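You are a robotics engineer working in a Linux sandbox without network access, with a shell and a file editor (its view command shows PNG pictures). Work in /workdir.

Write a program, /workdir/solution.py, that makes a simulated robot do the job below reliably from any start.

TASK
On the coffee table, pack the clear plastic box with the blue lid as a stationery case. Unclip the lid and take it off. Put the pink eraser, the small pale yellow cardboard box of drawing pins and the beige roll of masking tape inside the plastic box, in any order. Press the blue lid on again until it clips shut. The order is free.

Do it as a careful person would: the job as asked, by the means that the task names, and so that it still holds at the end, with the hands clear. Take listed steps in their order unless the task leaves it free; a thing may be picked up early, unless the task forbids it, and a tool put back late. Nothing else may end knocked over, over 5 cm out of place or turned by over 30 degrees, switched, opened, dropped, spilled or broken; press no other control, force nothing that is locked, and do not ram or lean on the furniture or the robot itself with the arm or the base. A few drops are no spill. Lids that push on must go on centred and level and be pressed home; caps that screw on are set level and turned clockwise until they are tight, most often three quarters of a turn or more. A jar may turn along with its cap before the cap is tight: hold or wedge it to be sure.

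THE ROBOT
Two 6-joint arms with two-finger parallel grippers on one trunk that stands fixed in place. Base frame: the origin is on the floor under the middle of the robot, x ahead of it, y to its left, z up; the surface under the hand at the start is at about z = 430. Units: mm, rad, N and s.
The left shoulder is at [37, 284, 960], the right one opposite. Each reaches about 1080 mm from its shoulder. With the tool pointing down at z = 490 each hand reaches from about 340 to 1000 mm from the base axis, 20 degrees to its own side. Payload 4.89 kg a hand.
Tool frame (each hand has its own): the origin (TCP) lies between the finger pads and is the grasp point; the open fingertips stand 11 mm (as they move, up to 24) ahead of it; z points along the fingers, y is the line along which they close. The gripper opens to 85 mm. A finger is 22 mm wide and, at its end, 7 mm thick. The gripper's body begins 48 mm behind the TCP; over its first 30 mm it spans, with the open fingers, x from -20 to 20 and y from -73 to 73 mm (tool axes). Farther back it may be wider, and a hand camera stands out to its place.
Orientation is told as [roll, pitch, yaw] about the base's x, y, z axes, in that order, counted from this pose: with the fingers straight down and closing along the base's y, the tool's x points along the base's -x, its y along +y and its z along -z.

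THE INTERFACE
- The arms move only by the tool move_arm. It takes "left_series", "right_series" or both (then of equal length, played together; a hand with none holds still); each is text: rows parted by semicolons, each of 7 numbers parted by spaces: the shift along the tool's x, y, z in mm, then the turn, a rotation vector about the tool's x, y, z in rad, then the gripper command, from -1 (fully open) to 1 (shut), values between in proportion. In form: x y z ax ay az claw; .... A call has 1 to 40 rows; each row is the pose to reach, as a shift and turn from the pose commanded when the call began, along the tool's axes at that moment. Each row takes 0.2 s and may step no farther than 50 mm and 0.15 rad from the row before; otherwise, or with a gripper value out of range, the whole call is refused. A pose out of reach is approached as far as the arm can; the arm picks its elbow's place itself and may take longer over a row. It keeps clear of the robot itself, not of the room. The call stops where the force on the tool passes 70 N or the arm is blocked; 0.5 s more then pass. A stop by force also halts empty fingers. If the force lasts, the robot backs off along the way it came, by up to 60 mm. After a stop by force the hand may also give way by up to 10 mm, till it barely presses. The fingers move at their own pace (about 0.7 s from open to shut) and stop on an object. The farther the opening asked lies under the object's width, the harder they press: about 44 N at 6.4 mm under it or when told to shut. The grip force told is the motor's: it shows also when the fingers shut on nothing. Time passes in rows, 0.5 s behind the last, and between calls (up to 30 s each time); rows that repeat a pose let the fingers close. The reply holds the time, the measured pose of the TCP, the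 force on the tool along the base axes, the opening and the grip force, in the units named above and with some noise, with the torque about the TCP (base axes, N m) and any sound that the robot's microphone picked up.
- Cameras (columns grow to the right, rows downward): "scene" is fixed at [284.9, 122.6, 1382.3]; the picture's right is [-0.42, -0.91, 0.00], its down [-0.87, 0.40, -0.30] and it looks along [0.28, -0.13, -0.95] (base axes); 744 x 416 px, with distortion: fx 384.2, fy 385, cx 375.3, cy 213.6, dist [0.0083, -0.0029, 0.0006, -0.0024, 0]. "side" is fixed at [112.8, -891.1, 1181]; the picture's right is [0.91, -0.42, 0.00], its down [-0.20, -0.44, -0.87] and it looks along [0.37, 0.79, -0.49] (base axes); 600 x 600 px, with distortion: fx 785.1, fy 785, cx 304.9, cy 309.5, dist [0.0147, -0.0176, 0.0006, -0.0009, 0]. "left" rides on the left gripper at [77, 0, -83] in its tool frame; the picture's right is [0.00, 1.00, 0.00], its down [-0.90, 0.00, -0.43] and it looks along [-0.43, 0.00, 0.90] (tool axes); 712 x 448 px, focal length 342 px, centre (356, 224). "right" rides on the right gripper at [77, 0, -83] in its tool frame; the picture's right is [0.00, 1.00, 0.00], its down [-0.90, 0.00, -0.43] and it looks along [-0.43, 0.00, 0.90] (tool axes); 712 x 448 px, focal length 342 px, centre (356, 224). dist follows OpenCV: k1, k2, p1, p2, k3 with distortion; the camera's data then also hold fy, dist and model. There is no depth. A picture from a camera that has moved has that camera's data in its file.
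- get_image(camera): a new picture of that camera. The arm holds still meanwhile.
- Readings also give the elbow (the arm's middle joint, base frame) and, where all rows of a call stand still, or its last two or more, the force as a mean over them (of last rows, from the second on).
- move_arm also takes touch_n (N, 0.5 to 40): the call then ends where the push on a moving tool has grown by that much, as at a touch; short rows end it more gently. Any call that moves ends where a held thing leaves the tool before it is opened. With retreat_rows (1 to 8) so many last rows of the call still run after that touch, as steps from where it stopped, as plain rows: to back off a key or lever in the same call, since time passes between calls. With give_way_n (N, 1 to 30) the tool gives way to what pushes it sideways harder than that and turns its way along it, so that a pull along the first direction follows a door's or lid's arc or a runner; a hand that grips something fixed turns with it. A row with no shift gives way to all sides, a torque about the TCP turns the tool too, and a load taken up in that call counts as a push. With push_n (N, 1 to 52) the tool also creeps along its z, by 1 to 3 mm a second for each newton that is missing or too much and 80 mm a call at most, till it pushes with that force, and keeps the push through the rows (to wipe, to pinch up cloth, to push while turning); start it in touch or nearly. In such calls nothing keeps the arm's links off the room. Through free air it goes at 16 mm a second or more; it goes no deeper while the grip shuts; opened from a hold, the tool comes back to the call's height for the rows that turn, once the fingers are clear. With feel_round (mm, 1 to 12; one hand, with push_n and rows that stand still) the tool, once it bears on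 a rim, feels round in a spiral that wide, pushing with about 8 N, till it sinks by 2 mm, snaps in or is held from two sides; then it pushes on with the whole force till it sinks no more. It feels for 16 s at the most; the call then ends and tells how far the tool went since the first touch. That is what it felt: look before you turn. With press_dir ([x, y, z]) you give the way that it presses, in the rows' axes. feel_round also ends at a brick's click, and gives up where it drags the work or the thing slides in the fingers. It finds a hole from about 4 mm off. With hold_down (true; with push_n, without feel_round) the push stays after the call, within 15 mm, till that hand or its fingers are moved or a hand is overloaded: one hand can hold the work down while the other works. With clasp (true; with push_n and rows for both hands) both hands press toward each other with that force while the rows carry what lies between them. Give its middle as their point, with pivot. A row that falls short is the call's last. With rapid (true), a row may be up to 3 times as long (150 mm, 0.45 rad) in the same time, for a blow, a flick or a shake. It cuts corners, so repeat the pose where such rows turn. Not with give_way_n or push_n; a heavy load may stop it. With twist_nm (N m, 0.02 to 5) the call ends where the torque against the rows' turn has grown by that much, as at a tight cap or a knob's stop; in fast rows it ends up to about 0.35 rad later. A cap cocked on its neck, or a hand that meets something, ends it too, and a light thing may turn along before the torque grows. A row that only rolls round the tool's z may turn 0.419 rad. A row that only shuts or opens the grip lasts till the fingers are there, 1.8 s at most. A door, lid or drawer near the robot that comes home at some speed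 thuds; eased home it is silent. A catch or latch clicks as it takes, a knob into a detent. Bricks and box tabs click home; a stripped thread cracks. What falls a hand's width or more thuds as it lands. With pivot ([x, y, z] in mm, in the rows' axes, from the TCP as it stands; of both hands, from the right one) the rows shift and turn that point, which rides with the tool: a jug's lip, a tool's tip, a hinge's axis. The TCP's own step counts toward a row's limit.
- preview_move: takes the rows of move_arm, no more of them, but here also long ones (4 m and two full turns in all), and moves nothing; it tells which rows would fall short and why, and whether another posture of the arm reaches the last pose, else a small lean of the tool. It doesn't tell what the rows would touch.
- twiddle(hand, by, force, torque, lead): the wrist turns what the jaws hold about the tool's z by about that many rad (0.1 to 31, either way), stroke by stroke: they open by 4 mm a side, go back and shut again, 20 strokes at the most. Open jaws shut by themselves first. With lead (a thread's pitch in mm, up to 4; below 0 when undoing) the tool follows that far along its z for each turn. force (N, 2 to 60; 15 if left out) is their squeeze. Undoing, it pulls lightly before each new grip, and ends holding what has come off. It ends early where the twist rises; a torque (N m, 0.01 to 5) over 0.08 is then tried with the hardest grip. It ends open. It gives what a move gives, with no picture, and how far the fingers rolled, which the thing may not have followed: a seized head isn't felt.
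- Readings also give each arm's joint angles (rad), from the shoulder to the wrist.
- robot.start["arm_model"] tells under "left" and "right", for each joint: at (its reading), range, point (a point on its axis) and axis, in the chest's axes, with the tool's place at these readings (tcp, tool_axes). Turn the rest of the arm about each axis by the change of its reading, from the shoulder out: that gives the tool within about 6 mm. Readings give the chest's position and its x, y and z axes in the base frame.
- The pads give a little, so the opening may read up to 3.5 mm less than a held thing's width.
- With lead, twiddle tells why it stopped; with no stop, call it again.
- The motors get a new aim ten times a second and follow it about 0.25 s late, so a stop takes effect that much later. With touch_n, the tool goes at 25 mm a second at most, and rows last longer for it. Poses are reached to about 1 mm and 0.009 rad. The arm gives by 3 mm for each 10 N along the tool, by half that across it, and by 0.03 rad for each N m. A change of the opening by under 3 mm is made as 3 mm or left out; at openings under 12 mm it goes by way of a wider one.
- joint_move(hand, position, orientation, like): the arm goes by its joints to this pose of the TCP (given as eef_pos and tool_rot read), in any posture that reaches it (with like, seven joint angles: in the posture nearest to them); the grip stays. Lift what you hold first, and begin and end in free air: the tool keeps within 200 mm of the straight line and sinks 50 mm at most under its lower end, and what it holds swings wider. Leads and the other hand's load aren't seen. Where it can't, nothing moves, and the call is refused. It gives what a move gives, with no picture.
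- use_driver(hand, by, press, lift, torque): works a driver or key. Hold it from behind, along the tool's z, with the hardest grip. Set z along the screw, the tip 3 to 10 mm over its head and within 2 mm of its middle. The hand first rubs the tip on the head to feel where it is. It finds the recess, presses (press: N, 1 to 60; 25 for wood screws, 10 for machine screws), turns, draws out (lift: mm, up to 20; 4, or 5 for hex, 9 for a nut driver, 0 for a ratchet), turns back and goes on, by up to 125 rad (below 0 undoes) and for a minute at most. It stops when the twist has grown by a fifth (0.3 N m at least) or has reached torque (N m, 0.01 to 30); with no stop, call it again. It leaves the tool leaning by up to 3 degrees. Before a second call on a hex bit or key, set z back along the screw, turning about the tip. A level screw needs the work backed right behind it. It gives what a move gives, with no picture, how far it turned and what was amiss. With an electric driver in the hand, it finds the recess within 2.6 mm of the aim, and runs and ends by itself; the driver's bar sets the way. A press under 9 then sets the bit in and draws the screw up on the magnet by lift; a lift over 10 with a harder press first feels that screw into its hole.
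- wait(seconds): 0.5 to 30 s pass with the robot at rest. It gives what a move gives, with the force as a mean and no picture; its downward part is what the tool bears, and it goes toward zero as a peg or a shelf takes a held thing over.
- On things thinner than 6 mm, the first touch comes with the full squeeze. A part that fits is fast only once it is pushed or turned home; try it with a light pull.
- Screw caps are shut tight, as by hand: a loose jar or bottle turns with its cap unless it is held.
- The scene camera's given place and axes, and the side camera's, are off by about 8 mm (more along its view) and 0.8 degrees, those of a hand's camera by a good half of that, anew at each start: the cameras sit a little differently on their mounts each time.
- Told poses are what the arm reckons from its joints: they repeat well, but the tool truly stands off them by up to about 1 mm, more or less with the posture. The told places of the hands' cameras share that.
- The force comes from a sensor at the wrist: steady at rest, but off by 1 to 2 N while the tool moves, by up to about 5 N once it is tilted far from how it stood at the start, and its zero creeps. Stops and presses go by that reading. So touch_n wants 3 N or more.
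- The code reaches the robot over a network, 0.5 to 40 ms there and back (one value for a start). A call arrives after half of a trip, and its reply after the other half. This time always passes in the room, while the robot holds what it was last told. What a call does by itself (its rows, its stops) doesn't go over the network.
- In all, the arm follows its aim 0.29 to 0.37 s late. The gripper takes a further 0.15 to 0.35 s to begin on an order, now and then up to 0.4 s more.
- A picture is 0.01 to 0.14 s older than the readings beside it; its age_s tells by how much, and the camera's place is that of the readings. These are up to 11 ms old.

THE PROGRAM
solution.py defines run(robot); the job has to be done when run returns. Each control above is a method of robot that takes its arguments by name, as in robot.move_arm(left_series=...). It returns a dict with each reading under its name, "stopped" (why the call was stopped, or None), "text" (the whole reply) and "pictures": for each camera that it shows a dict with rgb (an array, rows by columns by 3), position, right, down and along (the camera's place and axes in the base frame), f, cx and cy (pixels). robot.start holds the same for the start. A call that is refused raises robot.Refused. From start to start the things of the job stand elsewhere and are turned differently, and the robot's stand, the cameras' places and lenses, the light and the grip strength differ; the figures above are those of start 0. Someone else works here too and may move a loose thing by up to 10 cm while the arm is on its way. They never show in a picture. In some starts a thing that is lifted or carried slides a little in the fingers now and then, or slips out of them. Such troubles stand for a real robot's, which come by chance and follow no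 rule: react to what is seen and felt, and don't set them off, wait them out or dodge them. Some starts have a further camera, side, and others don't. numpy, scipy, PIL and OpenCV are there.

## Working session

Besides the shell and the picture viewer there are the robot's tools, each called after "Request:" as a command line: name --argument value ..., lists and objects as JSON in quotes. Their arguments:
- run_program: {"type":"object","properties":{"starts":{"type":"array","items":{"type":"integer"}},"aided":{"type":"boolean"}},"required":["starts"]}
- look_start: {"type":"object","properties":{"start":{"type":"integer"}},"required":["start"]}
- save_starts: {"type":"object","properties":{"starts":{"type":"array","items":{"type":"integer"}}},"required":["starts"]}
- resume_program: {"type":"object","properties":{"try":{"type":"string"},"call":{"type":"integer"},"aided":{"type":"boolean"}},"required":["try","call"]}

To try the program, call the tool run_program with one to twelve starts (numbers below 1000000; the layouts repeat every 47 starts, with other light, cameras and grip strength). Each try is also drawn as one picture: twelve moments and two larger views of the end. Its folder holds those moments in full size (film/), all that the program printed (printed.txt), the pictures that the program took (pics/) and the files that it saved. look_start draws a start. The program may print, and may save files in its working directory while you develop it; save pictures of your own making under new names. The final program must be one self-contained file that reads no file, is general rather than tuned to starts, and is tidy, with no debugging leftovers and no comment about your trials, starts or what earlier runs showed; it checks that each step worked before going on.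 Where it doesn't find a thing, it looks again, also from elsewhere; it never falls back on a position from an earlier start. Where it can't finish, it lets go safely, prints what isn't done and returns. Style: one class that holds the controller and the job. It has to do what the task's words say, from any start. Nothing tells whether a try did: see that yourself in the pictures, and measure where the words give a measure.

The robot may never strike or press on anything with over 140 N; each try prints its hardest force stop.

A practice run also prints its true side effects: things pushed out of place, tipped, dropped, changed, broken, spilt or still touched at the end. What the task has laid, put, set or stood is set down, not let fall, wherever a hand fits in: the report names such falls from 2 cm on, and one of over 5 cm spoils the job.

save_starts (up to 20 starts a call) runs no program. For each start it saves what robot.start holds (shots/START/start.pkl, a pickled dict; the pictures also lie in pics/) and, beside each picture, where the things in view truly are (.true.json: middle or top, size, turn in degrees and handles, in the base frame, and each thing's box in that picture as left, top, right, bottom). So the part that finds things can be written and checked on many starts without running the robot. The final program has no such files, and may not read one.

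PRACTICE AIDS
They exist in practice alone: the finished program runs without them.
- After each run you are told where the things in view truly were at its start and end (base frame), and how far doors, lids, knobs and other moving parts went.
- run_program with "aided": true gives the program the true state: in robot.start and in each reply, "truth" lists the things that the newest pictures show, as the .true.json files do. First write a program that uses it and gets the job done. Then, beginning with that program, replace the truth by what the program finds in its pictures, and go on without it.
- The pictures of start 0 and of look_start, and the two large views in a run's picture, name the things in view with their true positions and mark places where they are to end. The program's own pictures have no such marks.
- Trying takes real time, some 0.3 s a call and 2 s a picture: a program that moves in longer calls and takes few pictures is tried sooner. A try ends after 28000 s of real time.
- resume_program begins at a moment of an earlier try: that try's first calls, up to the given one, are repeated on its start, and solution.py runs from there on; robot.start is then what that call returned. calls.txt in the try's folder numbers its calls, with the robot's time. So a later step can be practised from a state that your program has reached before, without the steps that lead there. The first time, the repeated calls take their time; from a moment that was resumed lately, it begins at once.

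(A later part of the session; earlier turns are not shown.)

```bash
cd /workdir && ls && wc -l src/* dev/* && cat src/a_head.py src/b_geom.py
```

```text
build.sh
col.py
crop.py
dev
ed.py
hull.py
k1.py
kin.py
lay.py
mk.sh
mont.py
moved.py
pics
runs
sheet.py
shots
solution.py
src
start0
tab.py
top.py
v
   42 src/a_head.py
  167 src/b_geom.py
  132 src/c_move.py
  126 src/d_look.py
  155 src/e_plan.py
  334 src/f_job.py
   56 dev/aid.py
  107 dev/base.py
   17 dev/e1.py
   22 dev/e10.py
   22 dev/e2.py
   19 dev/e3.py
   27 dev/e4.py
   44 dev/e5.py
   22 dev/e6.py
   28 dev/e7.py
   43 dev/e8.py
   53 dev/e9.py
   58 dev/log.py
   12 dev/off.py
   18 dev/t1.py
   36 dev/t2.py
    7 dev/t3.py
   14 dev/t_hold.py
   13 dev/t_kin.py
   23 dev/t_stage.py
   47 dev/x1.py
 1644 total
"""Packs the eraser, the drawing pins and the masking tape into the clip box and shuts it.

Lengths are in mm, forces in N. A pose is a 4 x 4 matrix in the base frame. Box and lid have
their x along the long side and their origin in the middle of their top.
"""
import contextlib
import itertools

import cv2
import numpy as np
from scipy.optimize import least_squares
from scipy.spatial.distance import cdist
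from scipy.spatial.transform import Rotation

HANDS = ("left", "right")
OTHER = {"left": "right", "right": "left"}
UP = np.array([0.0, 0.0, 1.0])
TABLE = 430.0
ERASER, PINS, TAPE, BOX, LID = "eraser", "box of pins", "masking tape", "box", "lid"
SMALL_THINGS = (TAPE, ERASER, PINS)      # in the order of packing
SIZE = {ERASER: (40.0, 20.0, 11.0), PINS: (60.0, 40.0, 20.0), TAPE: (52.0, 52.0, 18.0),
        BOX: (162.0, 90.0, 61.0), LID: (170.0, 98.0, 27.0)}
BOX_TOP = TABLE + SIZE[BOX][2]
BOX_FLOOR = TABLE + 4.0
BOX_END = 70.0           # from the middle of the box's floor to its end wall
LID_OVER_BOX = 7.0       # top of the clipped lid over the box's rim
LID_RIM = 42.8           # from the lid's middle to the middle of its raised long rim
LID_RECESS = 4.0
RIM_WIDTH = 12.0
BOX_WAIST = 78.5         # width of the box where it is held
SLOT = {TAPE: (-14.0, 0.0), ERASER: (48.0, -0.35), PINS: (14.5, 0.0)}   # along the box; the hand's lean
TIP_HEIGHT = {TAPE: 4.0, ERASER: 3.0, PINS: 8.0}      # of the fingertips over the foot of a held thing
LOOK_PAST = 95.0         # the held lid is this far aside while the box is looked at
OPEN = 85.0
PINCH_OPENING = 40.0
SQUEEZE = 3.0
CARRY_HEIGHT = BOX_TOP + 16.0
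TRAVEL_HEIGHT = 580.0
TRAY_RADIUS = 166.0
FOREARM_END = 72.0       # how far the forearm stands out beyond the wrist's first axis
MOST_PRESS = 52.0
TRIES = 6


class StepFailed(Exception):
    """A step did not work out; it may be tried again."""


class StationeryPacker:
    """Controller and job."""

    def __init__(self, robot):
        self.robot = robot
        self.reading = robot.start
        self.aim = {hand: self.tool(hand) for hand in HANDS}
        self.opening = {hand: OPEN for hand in HANDS}
        self.load = {hand: None for hand in HANDS}
        self.mount = {hand: np.zeros(6) for hand in HANDS}
        self.place = {}
        self.size = dict(SIZE)
        self.packed = []
        self.tray = None
        self.clipped = True
        self.width = {hand: 0.0 for hand in HANDS}
        self.lost = set(SIZE)
        self.blocked = []
        self.grasp = {}
        self.shifted = np.eye(4)
        self.rest = {hand: self.downward((420.0, side * 420.0, 750.0), np.pi) for hand, side in zip(HANDS, (1, -1))}
        self.resting_arm = {hand: self.beads(self.links(hand, self.rest[hand])) for hand in HANDS}

    # ------------------------------------------------------------------ poses

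    @staticmethod
    def pose(position=(0, 0, 0), turn=(0, 0, 0)):
        pose = np.eye(4)
        pose[:3, :3] = cv2.Rodrigues(np.array(turn, float))[0]
        pose[:3, 3] = position
        return pose

    @classmethod
    def flat(cls, x, y, z, yaw):
        return cls.pose((x, y, z), (0, 0, yaw))

    @classmethod
    def downward(cls, position, yaw=0.0):
        """Fingers straight down, the camera on the side that the yaw points to."""
        return cls.pose(position, (0, 0, yaw)) @ np.diag([1.0, -1.0, -1.0, 1.0])

    @classmethod
    def raised(cls, pose, height):
        return cls.pose(UP * height) @ pose

    @classmethod
    def backed(cls, pose, distance):
        return pose @ cls.pose(-UP * distance)

    @staticmethod
    def apply(pose, points):
        return np.asarray(points, float) @ pose[:3, :3].T + pose[:3, 3]

    @staticmethod
    def yaw(pose):
        return np.arctan2(pose[1, 0], pose[0, 0])

    @staticmethod
    def apart(a, b):
        """Distance and angle between two poses."""
        cosine = (np.trace(a[:3, :3].T @ b[:3, :3]) - 1) / 2
        return np.linalg.norm(a[:3, 3] - b[:3, 3]), np.arccos(np.clip(cosine, -1, 1))

    @staticmethod
    def fingertip(opening):
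        """How far the fingertips stand ahead of the TCP."""
        return np.interp(opening, [0, 20, 40, 55, 70, 85], [23.8, 24.1, 22.4, 19.9, 16.2, 11.0])

    # ------------------------------------------------------------------ arm model

    def wrist(self, hand, position, direction):
        """Wrist centre, the arm plane's forward and normal directions, and joint 5's axis."""
        side = 1.0 if hand == "right" else -1.0
        centre = position - 242.0 * direction
        offset = centre[:2] - (60.0, -420.0 * side)
        pan = np.arctan2(offset[1], offset[0]) - side * np.arcsin(min(1.0, 134.0 / np.hypot(*offset)))
        forward = np.array([np.cos(pan), np.sin(pan), 0.0])
        normal = np.array([-forward[1], forward[0], 0.0])
        axis = np.cross(direction, normal)
        return centre, forward, normal, axis / np.linalg.norm(axis)

    def roll(self, hand, pose):
        """The angle of the last joint."""
        axis = self.wrist(hand, pose[:3, 3], pose[:3, 2])[3]
        return np.arctan2(axis @ pose[:3, 1], -axis @ pose[:3, 0])

    def links(self, hand, pose):
        """The arm as capsules (start, end, radius), or None where the pose is out of reach."""
        side = 1.0 if hand == "right" else -1.0
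        upper, fore = 425.0, 392.0
        shoulder = np.array([60.0, -420.0 * side, 960.0])
        centre, forward, normal, axis = self.wrist(hand, pose[:3, 3], pose[:3, 2])
        inner = centre - 100.0 * axis
        out, up = (inner - shoulder) @ forward, inner[2] - shoulder[2]
        span = np.hypot(out, up)
        if not 230.0 < span < upper + fore - 8.0 or abs(self.roll(hand, pose)) > 2.99:
            return None
        bend = np.arccos((span ** 2 - upper ** 2 - fore ** 2) / (2 * upper * fore))
        lift = np.arctan2(out, up) - np.arctan2(fore * np.sin(bend), upper + fore * np.cos(bend))
        if lift > 1.92 or lift + bend + np.arctan2(axis[2], axis @ forward) > 4.7:
            return None
        elbow = shoulder + upper * (np.sin(lift) * forward + np.cos(lift) * UP) + 7.0 * side * normal
        outer = inner - 127.0 * side * normal
        camera = self.apply(pose, (77.0, 0.0, -90.0))
        palm = self.apply(pose, (0.0, 0.0, -85.0))
        return [(elbow, outer, 45.0), (outer - 25.0 * side * normal, inner, 45.0),
                (inner - 20.0 * axis, centre, 43.0), (centre - 20.0 * pose[:3, 2], palm, 43.0),
                (camera, palm, 25.0), (palm, pose[:3, 3], 35.0)]

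    @staticmethod
    def beads(links):
        """Points along the links, and their radii."""
        share = np.linspace(0, 1, 6)[:, None]
        return np.vstack([a + share * (b - a) for a, b, _ in links]), np.repeat([link[2] for link in links], 6)

    def arm_room(self, hand, pose):
        """Room from the arm to the table, the flowers and the resting other arm; -inf out of reach."""
        links = self.links(hand, pose)
        if links is None:
            return -np.inf
        points, radii = self.beads(links)
        other_points, other_radii = self.resting_arm[OTHER[hand]]
        room = (cdist(points, other_points) - other_radii).min(axis=1) - 25.0
        if self.tray is not None:
            spread = np.interp(points[:, 2] - TABLE, [90, 130, 190, 370], [150, 95, 95, 158])
            beside = np.linalg.norm(points[:, :2] - self.tray, axis=1) - spread
            room = np.minimum(room, np.maximum(beside, points[:, 2] - TABLE - 495))
        return float(min(np.min(room - radii), links[0][1][2] - FOREARM_END - TABLE))

    def room_along(self, hand, poses):
        return min(self.arm_room(hand, pose) for pose in poses)

    def gripper_room(self, pose, opening, ignore=()):
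        """Room between the gripper and the things on the table."""
        tip, half = self.fingertip(opening), opening / 2
        sections = [(0, 11, half + 8), (18, 11, half + 10), (30, 14, half + 16), (40, 19, half + 27),
                    (48, 19, half + 32), (62, 20, max(half + 32, 62))]
        points = [(i * x, j * y, tip - h) for h, x, y in sections for i in (-1, 0, 1) for j in (-1, -0.8, 0.8, 1)]
        points += [(i * 20, j * 30, tip - 62) for i in (-1, 1) for j in (-1, 0, 1)]
        return self.room_for(self.apply(pose, points), ignore)

    def distance(self, name, place, points):
        """Least distance from the points to a thing at that place, or to the space under it."""
        local = self.apply(np.linalg.inv(place), points)
        length, width, _ = self.size[name]
        radius = 26.0 if name in (BOX, LID) or self.is_round(name) else 0.0
        over = np.abs(local[:, :2]) - (length / 2 - radius, width / 2 - radius)
        beside = np.linalg.norm(np.maximum(over, 0), axis=1) + np.minimum(over.max(axis=1), 0) - radius
        return np.maximum(beside, local[:, 2]).min()

    def room_for(self, points, ignore=()):
        """Least distance from the points to the things on the table."""
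        absent = (*ignore, *self.packed, *self.lost, *self.load.values())
        rooms = [self.distance(name, place, points) for name, place in self.place.items() if name not in absent]
        if self.tray is not None:
            beside = np.linalg.norm(points[:, :2] - self.tray, axis=1) - TRAY_RADIUS
            rooms.append(np.maximum(beside, points[:, 2] - TABLE - 23.0).min())
        return min(rooms, default=np.inf)

    def is_round(self, name):
        return name == TAPE and self.size[TAPE] == SIZE[TAPE]
```

```bash
cd /workdir && cat src/c_move.py src/d_look.py
```

```text
    # ------------------------------------------------------------------ motion

    def tool(self, hand):
        """The measured pose of the TCP."""
        turn = Rotation.from_euler("xyz", self.reading[hand + "_tool_rot"]).as_rotvec()
        return self.pose(self.reading[hand + "_eef_pos"], turn) @ np.diag([-1.0, 1.0, -1.0, 1.0])

    def force(self, hand):
        return np.array(self.reading[hand + "_wrist_force"], float)

    def gap(self, hand):
        return self.reading[hand + "_finger_gap"]

    def note(self, reply):
        """Keeps the readings; the lid's clips are heard when they let go and when they take."""
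        self.reading = reply
        for line in reply["text"].splitlines():
            if line.startswith("heard") and ("pop" in line or "snap" in line):
                self.clipped = line.rfind("snap") > line.rfind("pop")

    def play(self, hand, poses, opening=None, loaded=False, **options):
        """Sends the poses as rows; False where the arm was stopped on the way.

        With loaded, the tool is expected to stand off its aim because it pushes or pulls.
        """
        if opening is not None:
            self.opening[hand] = float(np.clip(opening, 0, OPEN))
        claw = 1 - 2 * self.opening[hand] / OPEN
        poses = list(poses)
        while poses:
            origin = self.aim[hand]
            batch = list(itertools.takewhile(lambda pose: self.apart(origin, pose)[1] < 2.0, poses[:40]))
            poses = poses[len(batch):]
            rows = []
            for pose in batch:
                step = np.linalg.inv(origin) @ pose
                row = (*step[:3, 3], *Rotation.from_matrix(step[:3, :3]).as_rotvec(), claw)
                rows.append(" ".join(f"{value:.4f}" for value in row))
            self.note(self.robot.move_arm(**{hand + "_series": "; ".join(rows)}, **options))
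            distance, angle = self.apart(self.tool(hand), batch[-1])
            astray = not loaded and (distance > 2.0 or angle > 0.02)
            self.aim[hand] = self.tool(hand) if self.reading["stopped"] or astray else batch[-1]
            if self.reading["stopped"] or (astray and (distance > 30 or angle > 0.12)):
                return False
        return True

    def straight(self, start, goal, step):
        """Poses on the straight way from start to goal."""
        distance, angle = self.apart(start, goal)
        count = max(1, int(np.ceil(max(distance / step, angle / min(0.13, step / 150)))))
        turn = Rotation.from_matrix(goal[:3, :3] @ start[:3, :3].T).as_rotvec()
        poses = []
        for share in np.linspace(0, 1, count + 1)[1:]:
            pose = self.pose(turn=turn * share) @ start
            pose[:3, 3] = start[:3, 3] + share * (goal[:3, 3] - start[:3, 3])
            poses.append(pose)
        return poses

    def line(self, hand, *goals, step=30.0, **options):
        poses = [self.aim[hand]]
        for goal in goals:
            poses += self.straight(poses[-1], goal, step)
        return self.play(hand, poses[1:], **options)

    def guarded(self, hand, goal, touch=4.0, step=5.0):
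        """Moves slowly till the goal or a touch; returns the distance that is left."""
        self.line(hand, goal, step=step, touch_n=touch)
        return self.apart(self.tool(hand), goal)[0] if self.reading["stopped"] else 0.0

    def sweep(self, hand, start, goal, step):
        """Poses from start to goal that turn the last joint the way round that it can go."""
        rolls = self.roll(hand, start), self.roll(hand, goal)
        tilt = np.arccos(np.clip(start[:3, 2] @ goal[:3, 2], -1, 1))
        count = max(1, int(max(self.apart(start, goal)[0] / step, abs(rolls[1] - rolls[0]) / 0.13, tilt / 0.1)))
        while True:
            poses = [start]
            for share in np.linspace(0, 1, count + 1)[1:]:
                position = start[:3, 3] + share * (goal[:3, 3] - start[:3, 3])
                z = start[:3, 2] + share * (goal[:3, 2] - start[:3, 2])
                z /= np.linalg.norm(z)
                x = -self.wrist(hand, position, z)[3]
                pose = self.pose(position)
                pose[:3, :3] = np.column_stack([x, np.cross(z, x), z])
                poses.append(pose @ self.pose(turn=UP * (rolls[0] + share * (rolls[1] - rolls[0]))))
            steps = np.array([self.apart(a, b) for a, b in zip(poses, poses[1:])])
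            excess = max(steps[:, 0].max() / step, steps[:, 1].max() / 0.14)
            if excess <= 1:
                return poses[1:]
            count = max(count + 1, int(count * excess))

    def travel(self, hand, goal, opening=None, height=TRAVEL_HEIGHT):
        """Goes to the goal over the things on the table and round the flowers."""
        start = self.aim[hand]
        step = 30.0 if self.load[hand] else 48.0
        first, last = (self.raised(pose, max(0.0, height - pose[2, 3])) for pose in (start, goal))
        if self.apart(start, goal)[0] < 40 and self.apart(start, goal)[1] < 0.5:
            first, last = start, goal
        rise = self.straight(start, first, step) if first[2, 3] > start[2, 3] + 1 else []
        sink = self.straight(last, goal, step) if last[2, 3] > goal[2, 3] + 1 else []
        if not rise:
            first = start
        if not sink:
            last = goal
        wanted = min(20.0, self.arm_room(hand, first) - 3, self.arm_room(hand, last) - 3)
        best, best_room = None, -np.inf
        for pull in (0, 60, 130, 220):
            stops = [first, last]
            if pull:
                away = np.append(np.array([300.0, 0.0]) - (first[:2, 3] + last[:2, 3]) / 2, 0)
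                detour = self.pose(pull * away / np.linalg.norm(away))
                stops[1:1] = [pose for pose in (detour @ first, detour @ last) if self.links(hand, pose)]
            way = [pose for a, b in zip(stops, stops[1:]) for pose in self.sweep(hand, a, b, step)]
            room = self.room_along(hand, way)
            if best is None or room > best_room:
                best, best_room = way, room
            if room >= wanted:
                break
        if not self.play(hand, rise + best + sink[:-1] + [goal], opening):
            raise StepFailed(f"the {hand} arm was stopped on its way")

    def park(self, hand):
        """Takes the hand out of the other's way."""
        if self.apart(self.aim[hand], self.rest[hand])[0] > 20:
            self.travel(hand, self.rest[hand])

    def take_turn(self, hand):
        if self.load[OTHER[hand]] is None:
            self.park(OTHER[hand])

    def set_jaws(self, hand, opening):
        self.play(hand, [self.aim[hand]] * 3, opening)

    # ------------------------------------------------------------------ looking

    def view_of(self, camera, picture):
        told = self.pose(picture["position"])
        axes = np.column_stack([picture[axis] for axis in ("right", "down", "along")])
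        told[:3, :3] = Rotation.from_matrix(axes).as_matrix()
        view = dict(picture, camera=camera, told=told)
        if camera in HANDS:
            view.update(tool=self.tool(camera), gap=self.gap(camera), load=self.load[camera])
        return view

    def shoot(self, camera):
        return self.view_of(camera, self.robot.get_image(camera=camera)["pictures"][camera])

    def viewpoints(self, hand, target, distance):
        """Tool poses all round the target that show it in the free part of the hand's picture."""
        sight = np.array([77.0, 0.0, -83.0]) + distance * np.array([-np.sin(0.22), 0.0, np.cos(0.22)])
        poses = []
        for yaw in np.radians(np.arange(0, 360, 30)):
            for lean in (0.0, 0.2, 0.4):
                pose = self.downward(target, yaw) @ self.pose(turn=(0, -lean, 0)) @ self.pose(-sight)
                if self.arm_room(hand, pose) > 30 and abs(self.roll(hand, pose)) < 2.8:
                    poses.append(pose)
                    break
        return poses

    def look_at(self, target, distance, hands=HANDS):
        """A picture of the target by the free hand that gets there most easily, or None."""
        options = [(self.apart(self.aim[hand], pose)[0] + 900 * (1 + pose[2, 2]) ** 0.5
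                    + 40 * abs(self.roll(hand, pose) - self.roll(hand, self.aim[hand])), hand, pose)
                   for hand in hands for pose in self.viewpoints(hand, target, distance)]
        if not options:
            return None
        _, hand, pose = min(options, key=lambda option: option[0])
        self.take_turn(hand)
        self.travel(hand, pose, OPEN)
        return self.shoot(hand)

    def put(self, name, place):
        """Notes where a thing is; the box and its clipped lid go together."""
        self.place[name] = place
        self.lost.discard(name)
        if self.clipped and name in (BOX, LID):
            self.place[BOX] = self.flat(*place[:2, 3], BOX_TOP, self.yaw(place))
            self.place[LID] = self.raised(self.place[BOX], LID_OVER_BOX)
            self.lost -= {BOX, LID}

    def spot(self, name, view, near=None):
        """Looks for the thing in the picture and notes its place."""
        place = self.locate(name, view, near)
        if place is None:
            return False
        heading = self.place[name][:3, 0] if name in self.place else np.array([1.0, 1.0, 0.0])
        if self.is_round(name):
            place = self.flat(*place[:3, 3], np.arctan2(heading[1], heading[0]))
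        elif place[:3, 0] @ heading < 0:
            place = place @ self.flat(0, 0, 0, np.pi)
        self.put(name, place)
        return True

    def confirm(self, hand, name):
        """Takes a new picture and corrects the thing's place; fails where it is not there."""
        before = self.place[name]
        if not self.spot(name, self.shoot(hand), before[:3, 3]):
            self.lost.add(name)
            raise StepFailed(f"the {name} is no longer where it was")
        distance, angle = self.apart(before, self.place[name])
        if distance > 15.0 or angle > 0.2:
            raise StepFailed(f"the {name} has moved")

    def inspect(self, name):
        """Takes a close look at the thing from above."""
        if name in self.lost:
            self.search(name)
        position = self.place[name][:3, 3]
        view = self.look_at(position, 230.0)
        if view is None or not self.spot(name, view, position):
            self.lost.add(name)
            raise StepFailed(f"the {name} is no longer where it was")

    def check_lid_in_hand(self, hand):
        self.shoot(hand)

    def lookouts(self):
        return self.apply(self.place[BOX], [(u, v, TABLE - BOX_TOP) for u, v in (
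            (40, 190), (-130, -110), (-150, 200), (170, 100), (40, -150), (-170, -310), (0, 380))])

    def search(self, name):
        """Looks for a thing, first where it was last seen and then all round the box."""
        first = [np.append(self.place[name][:2, 3], TABLE)] if name in self.place else []
        for target in first + list(self.lookouts()):
            view = self.look_at(target, 360.0)
            if view is not None and self.spot(name, view):
                return
        raise StepFailed(f"the {name} is nowhere to be seen")

    def calibration_views(self, hand):
        poses = self.viewpoints(hand, self.place[LID][:3, 3], 215.0)
        chosen = poses if len(poses) < 4 else max(itertools.combinations(poses, 3), key=lambda three: min(
            self.apart(a, b)[1] for a, b in itertools.combinations(three, 2)))
        chosen = sorted(chosen, key=lambda pose: self.roll(hand, pose))
        if self.roll(hand, self.aim[hand]) > 0:
            chosen.reverse()
        self.take_turn(hand)
        views = []
        for pose in chosen:
            self.travel(hand, pose, OPEN)
            views.append(self.shoot(hand))
        return views

    def survey(self):
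        views = [self.view_of(camera, picture) for camera, picture in self.robot.start["pictures"].items()]
        self.tray = self.find_tray(views)
        for hand in HANDS:
            self.park(hand)
        views.append(self.shoot("scene"))
        any(self.spot(LID, view) for view in views)
        for hand in ("right", "left"):
            views += self.calibration_views(hand)
        for target in self.lookouts():
            view = self.look_at(target, 360.0)
            if view is not None:
                views.append(view)
        for name in (TAPE, ERASER, PINS):
            any(self.spot(name, view) for view in views[::-1])
```

```bash
cd /workdir && cat src/e_plan.py
```

```text
    # ------------------------------------------------------------------ grasps and free places

    def rim_grasp(self, along=0.0, side=1, yaw=0.0):
        """The pinch on one of the lid's raised long rims, in the lid's frame."""
        return self.downward((along, side * LID_RIM, self.fingertip(RIM_WIDTH) - LID_RECESS), yaw)

    def body_grasp(self):
        """The slanting grasp round the near end of the box, under the lid, in the box's frame."""
        tips = self.downward((-53.0, 0.0, 16.5 - SIZE[BOX][2])) @ self.pose(turn=(0, np.radians(52), 0))
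        return self.backed(tips, self.fingertip(BOX_WAIST))

    def can_hold(self, box):
        pose = box @ self.body_grasp()
        return self.room_along("right", [pose, self.backed(pose, 80.0)]) > 15

    def reaches(self, hand, pose, lift=60.0):
        return self.room_along(hand, [pose, self.raised(pose, lift)]) > 15

    def lid_grasp(self):
        """A hand and a pinch that reach the lid both where it lies and on the box."""
        seat = self.raised(self.place[BOX], LID_OVER_BOX)
        for hand, yaw, side, flip in itertools.product(HANDS, (0.0, np.pi), (1, -1), (0.0, np.pi)):
            grasp, lid = self.rim_grasp(0.0, side, yaw), self.place[LID] @ self.flat(0, 0, 0, flip)
            poses = (self.backed(lid @ grasp, 110.0), lid @ grasp, seat @ grasp,
                     self.raised(seat, 30.0) @ self.pose((0, -LOOK_PAST * side, 0)) @ grasp)
            if (all(self.reaches(hand, pose, 40.0) for pose in poses)
                    and self.gripper_room(lid @ grasp, PINCH_OPENING, [LID]) > 2):
                self.place[LID] = lid
                return hand, grasp
        raise StepFailed("no hand can take the lid")

    def hands_reaching_in(self, box):
        return sum(bool(self.ways_in(hand, PINS, self.downward((0, 0, 8)), box)) for hand in HANDS)

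    def box_grade(self, box):
        """0 where the box cannot be worked on, else how many hands reach into it."""
        lid = self.raised(box, LID_OVER_BOX)
        pinched = all(self.reaches("left", lid @ self.rim_grasp(along)) for along in (-25, 20))
        return self.hands_reaching_in(box) if pinched and self.can_hold(box) else 0

    def in_box(self, place):
        return np.all(np.abs(self.apply(np.linalg.inv(self.place[BOX]), place[:3, 3])[:2]) < (75.0, 40.0))

    def in_the_way(self, place):
        """The small things that the box would meet or crowd when slid to the place."""
        way = np.vstack([self.apply(pose, self.outline(BOX)) for pose in self.straight(self.place[BOX], place, 20.0)])
        end = self.apply(place, self.outline(BOX))
        return [name for name in SMALL_THINGS if name not in (*self.packed, *self.lost)
                and min(self.distance(name, self.place[name], way), self.distance(name, self.place[name], end) - 14) < 6]

    def work_place(self):
        """The nearest place for the box where the hands can work on it."""
        penalty = (1000.0, 20.0, 0.0)
        box = self.place[BOX]
        best = penalty[self.box_grade(box)], box
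        shifts = itertools.product(range(-195, 61, 15), range(-120, 121, 15), np.radians([0, -10, 10, -20, 20]))
        for cost, dx, dy, turn in sorted((np.hypot(dx, dy) + 120 * abs(turn), dx, dy, turn) for dx, dy, turn in shifts):
            if cost >= best[0]:
                break
            place = self.pose((dx, dy, 0)) @ box @ self.flat(0, 0, 0, turn)
            footprint = self.apply(place, self.outline(BOX, 8.0))
            fixed = self.room_for(footprint, (*SMALL_THINGS, BOX, *([LID] if self.clipped else [])))
            if fixed > 10 and self.on_table(footprint) and self.slider(place):
                cost += penalty[self.box_grade(place)] + 60 * len(self.in_the_way(place))
                best = min(best, (cost, place), key=lambda entry: entry[0])
        if best[0] >= penalty[0]:
            raise StepFailed("the box stands where the hands cannot work on it")
        return best[1]

    def slider(self, place):
        """The hand that can slide the box to the place, or None."""
        ends = self.place[BOX], place
        if all(self.can_hold(box) for box in ends):
            return "right"
        if self.clipped and all(self.reaches("left", self.raised(box, LID_OVER_BOX) @ self.rim_grasp()) for box in ends):
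            return "left"
        return None

    def slot(self, name):
        """Where the thing is set down, lengthwise across the box, in the box's frame."""
        _, width, height = self.size[name]
        along, lean = SLOT[name]
        foot = self.pose((along, 0, BOX_FLOOR - BOX_TOP + width / 2 * abs(np.sin(lean))), (0, lean, 0))
        return foot @ self.flat(0, 0, height, np.pi / 2)

    def ways_in(self, hand, name, grasp, box):
        """The grasp, turned so that the fingers close along the box, as far as the arm gets there."""
        square = np.pi / 2 - np.arctan2(grasp[1, 1], grasp[0, 1])
        turned = [self.flat(0, 0, 0, square + half) @ grasp for half in (0, np.pi)]
        slots = [box @ self.pose((shift, 0, 0)) @ self.slot(name) for shift in (-10, 10)]
        return [way for way in turned if all(self.reaches(hand, slot @ way, 125.0) for slot in slots)]

    def grasps(self, name):
        """Ways to take a small thing, the best first: (hand, grasp, width, opening, fit for packing)."""
        length, width, height = self.size[name]
        turns = [(turn, 0) for turn in range(0, 360, 30)] if self.is_round(name) else itertools.product(
            range(0, 360, 90), (0, 20, -20))
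        found = []
        for (turn, skew), hand, lean in itertools.product(turns, HANDS, (0, 12, -12, 24, -24, 36, -36, 48, -48)):
            across = length if turn % 180 else width
            tilt = np.radians(lean)
            middle = self.downward((0, 0, -height / 2), np.radians(turn + skew)) @ self.pose(turn=(0, tilt, 0))
            ahead = (height / 2 - TIP_HEIGHT[name] - 11.0 * abs(np.sin(tilt))) / np.cos(tilt)
            grasp = self.backed(middle, self.fingertip(across) - ahead)
            pose = self.place[name] @ grasp
            arm = self.room_along(hand, [pose, self.backed(pose, 110), self.raised(pose, 90)])
            if arm < 5:
                continue
            opening = across + 16.0 + 0.4 * abs(skew)
            room = min(self.gripper_room(self.backed(pose, back), opening, [name]) for back in (0, 15, 35))
            if room < -2:
                continue
            fit = (across == width and abs(lean) < 15 and not skew
                   and bool(self.ways_in(hand, name, grasp, self.place[BOX])))
            cost = (abs(lean) + 2 * abs(skew) + 30 * (not fit) + 8 * max(0, 8 - room) + 1.5 * max(0, 45 - arm)
                    + abs(self.roll(hand, pose)))
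            found.append((cost, hand, grasp, across, opening - 2 * max(0.0, 1 - room), fit))
        return [entry[1:] for entry in sorted(found, key=lambda entry: entry[0])]

    def outline(self, name, margin=0.0):
        """A grid of points over the thing's footprint, in its frame."""
        length, width, height = self.size[name]
        xs, ys = (np.linspace(-side / 2 - margin, side / 2 + margin, int(side / 12) + 2) for side in (length, width))
        return np.array([(x, y, -height) for x in xs for y in ys])

    def free_places(self, name, yaws):
        """Places on the bare table round the box, those that are near and have much room first."""
        box, found = self.place[BOX], []
        footprint, wider = self.outline(name), self.outline(name, 15.0)
        for u, v, yaw in itertools.product(range(-200, 201, 20), range(-220, 321, 20), yaws):
            place = box @ self.flat(u, v, TABLE + self.size[name][2] - BOX_TOP, yaw)
            points = self.apply(place, footprint)
            room = min([self.room_for(points, [name])] + [self.distance(LID, zone, points) for zone in self.blocked])
            if room > 10 and self.on_table(self.apply(place, wider)):
                found.append((max(0.0, 55.0 - room) + 0.08 * np.hypot(u, v - 40) + 6.0 * abs(yaw), place))
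        return [place for _, place in sorted(found, key=lambda entry: entry[0])]

    def place_for_load(self, hand):
        """A free place where the hand can set down what it holds, and whence it can be taken to the box."""
        name, grasp, now = self.load[hand], self.grasp[hand], self.roll(hand, self.aim[hand])
        turns = np.radians(np.arange(0, 360, 30 if self.is_round(name) else 180))
        fallback = None
        for place in self.free_places(name, [0.0] if self.is_round(name) else [0.0, np.pi / 2])[:150]:
            turned = [place @ self.flat(0, 0, 0, turn) for turn in turns]
            turned = [pose for pose in turned if self.reaches(hand, pose @ grasp, 130.0)
                      and self.gripper_room(pose @ grasp, self.width[hand] + 28.0) > 5]
            if turned:
                self.place[name] = min(turned, key=lambda pose: abs(self.roll(hand, pose @ grasp) - now))
                if name == LID or any(fit for *_, fit in self.grasps(name)[:1]):
                    return self.place[name]
                fallback = self.place[name] if fallback is None else fallback
        if fallback is None:
            raise StepFailed(f"there is no free place for the {name}")
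        return fallback
```

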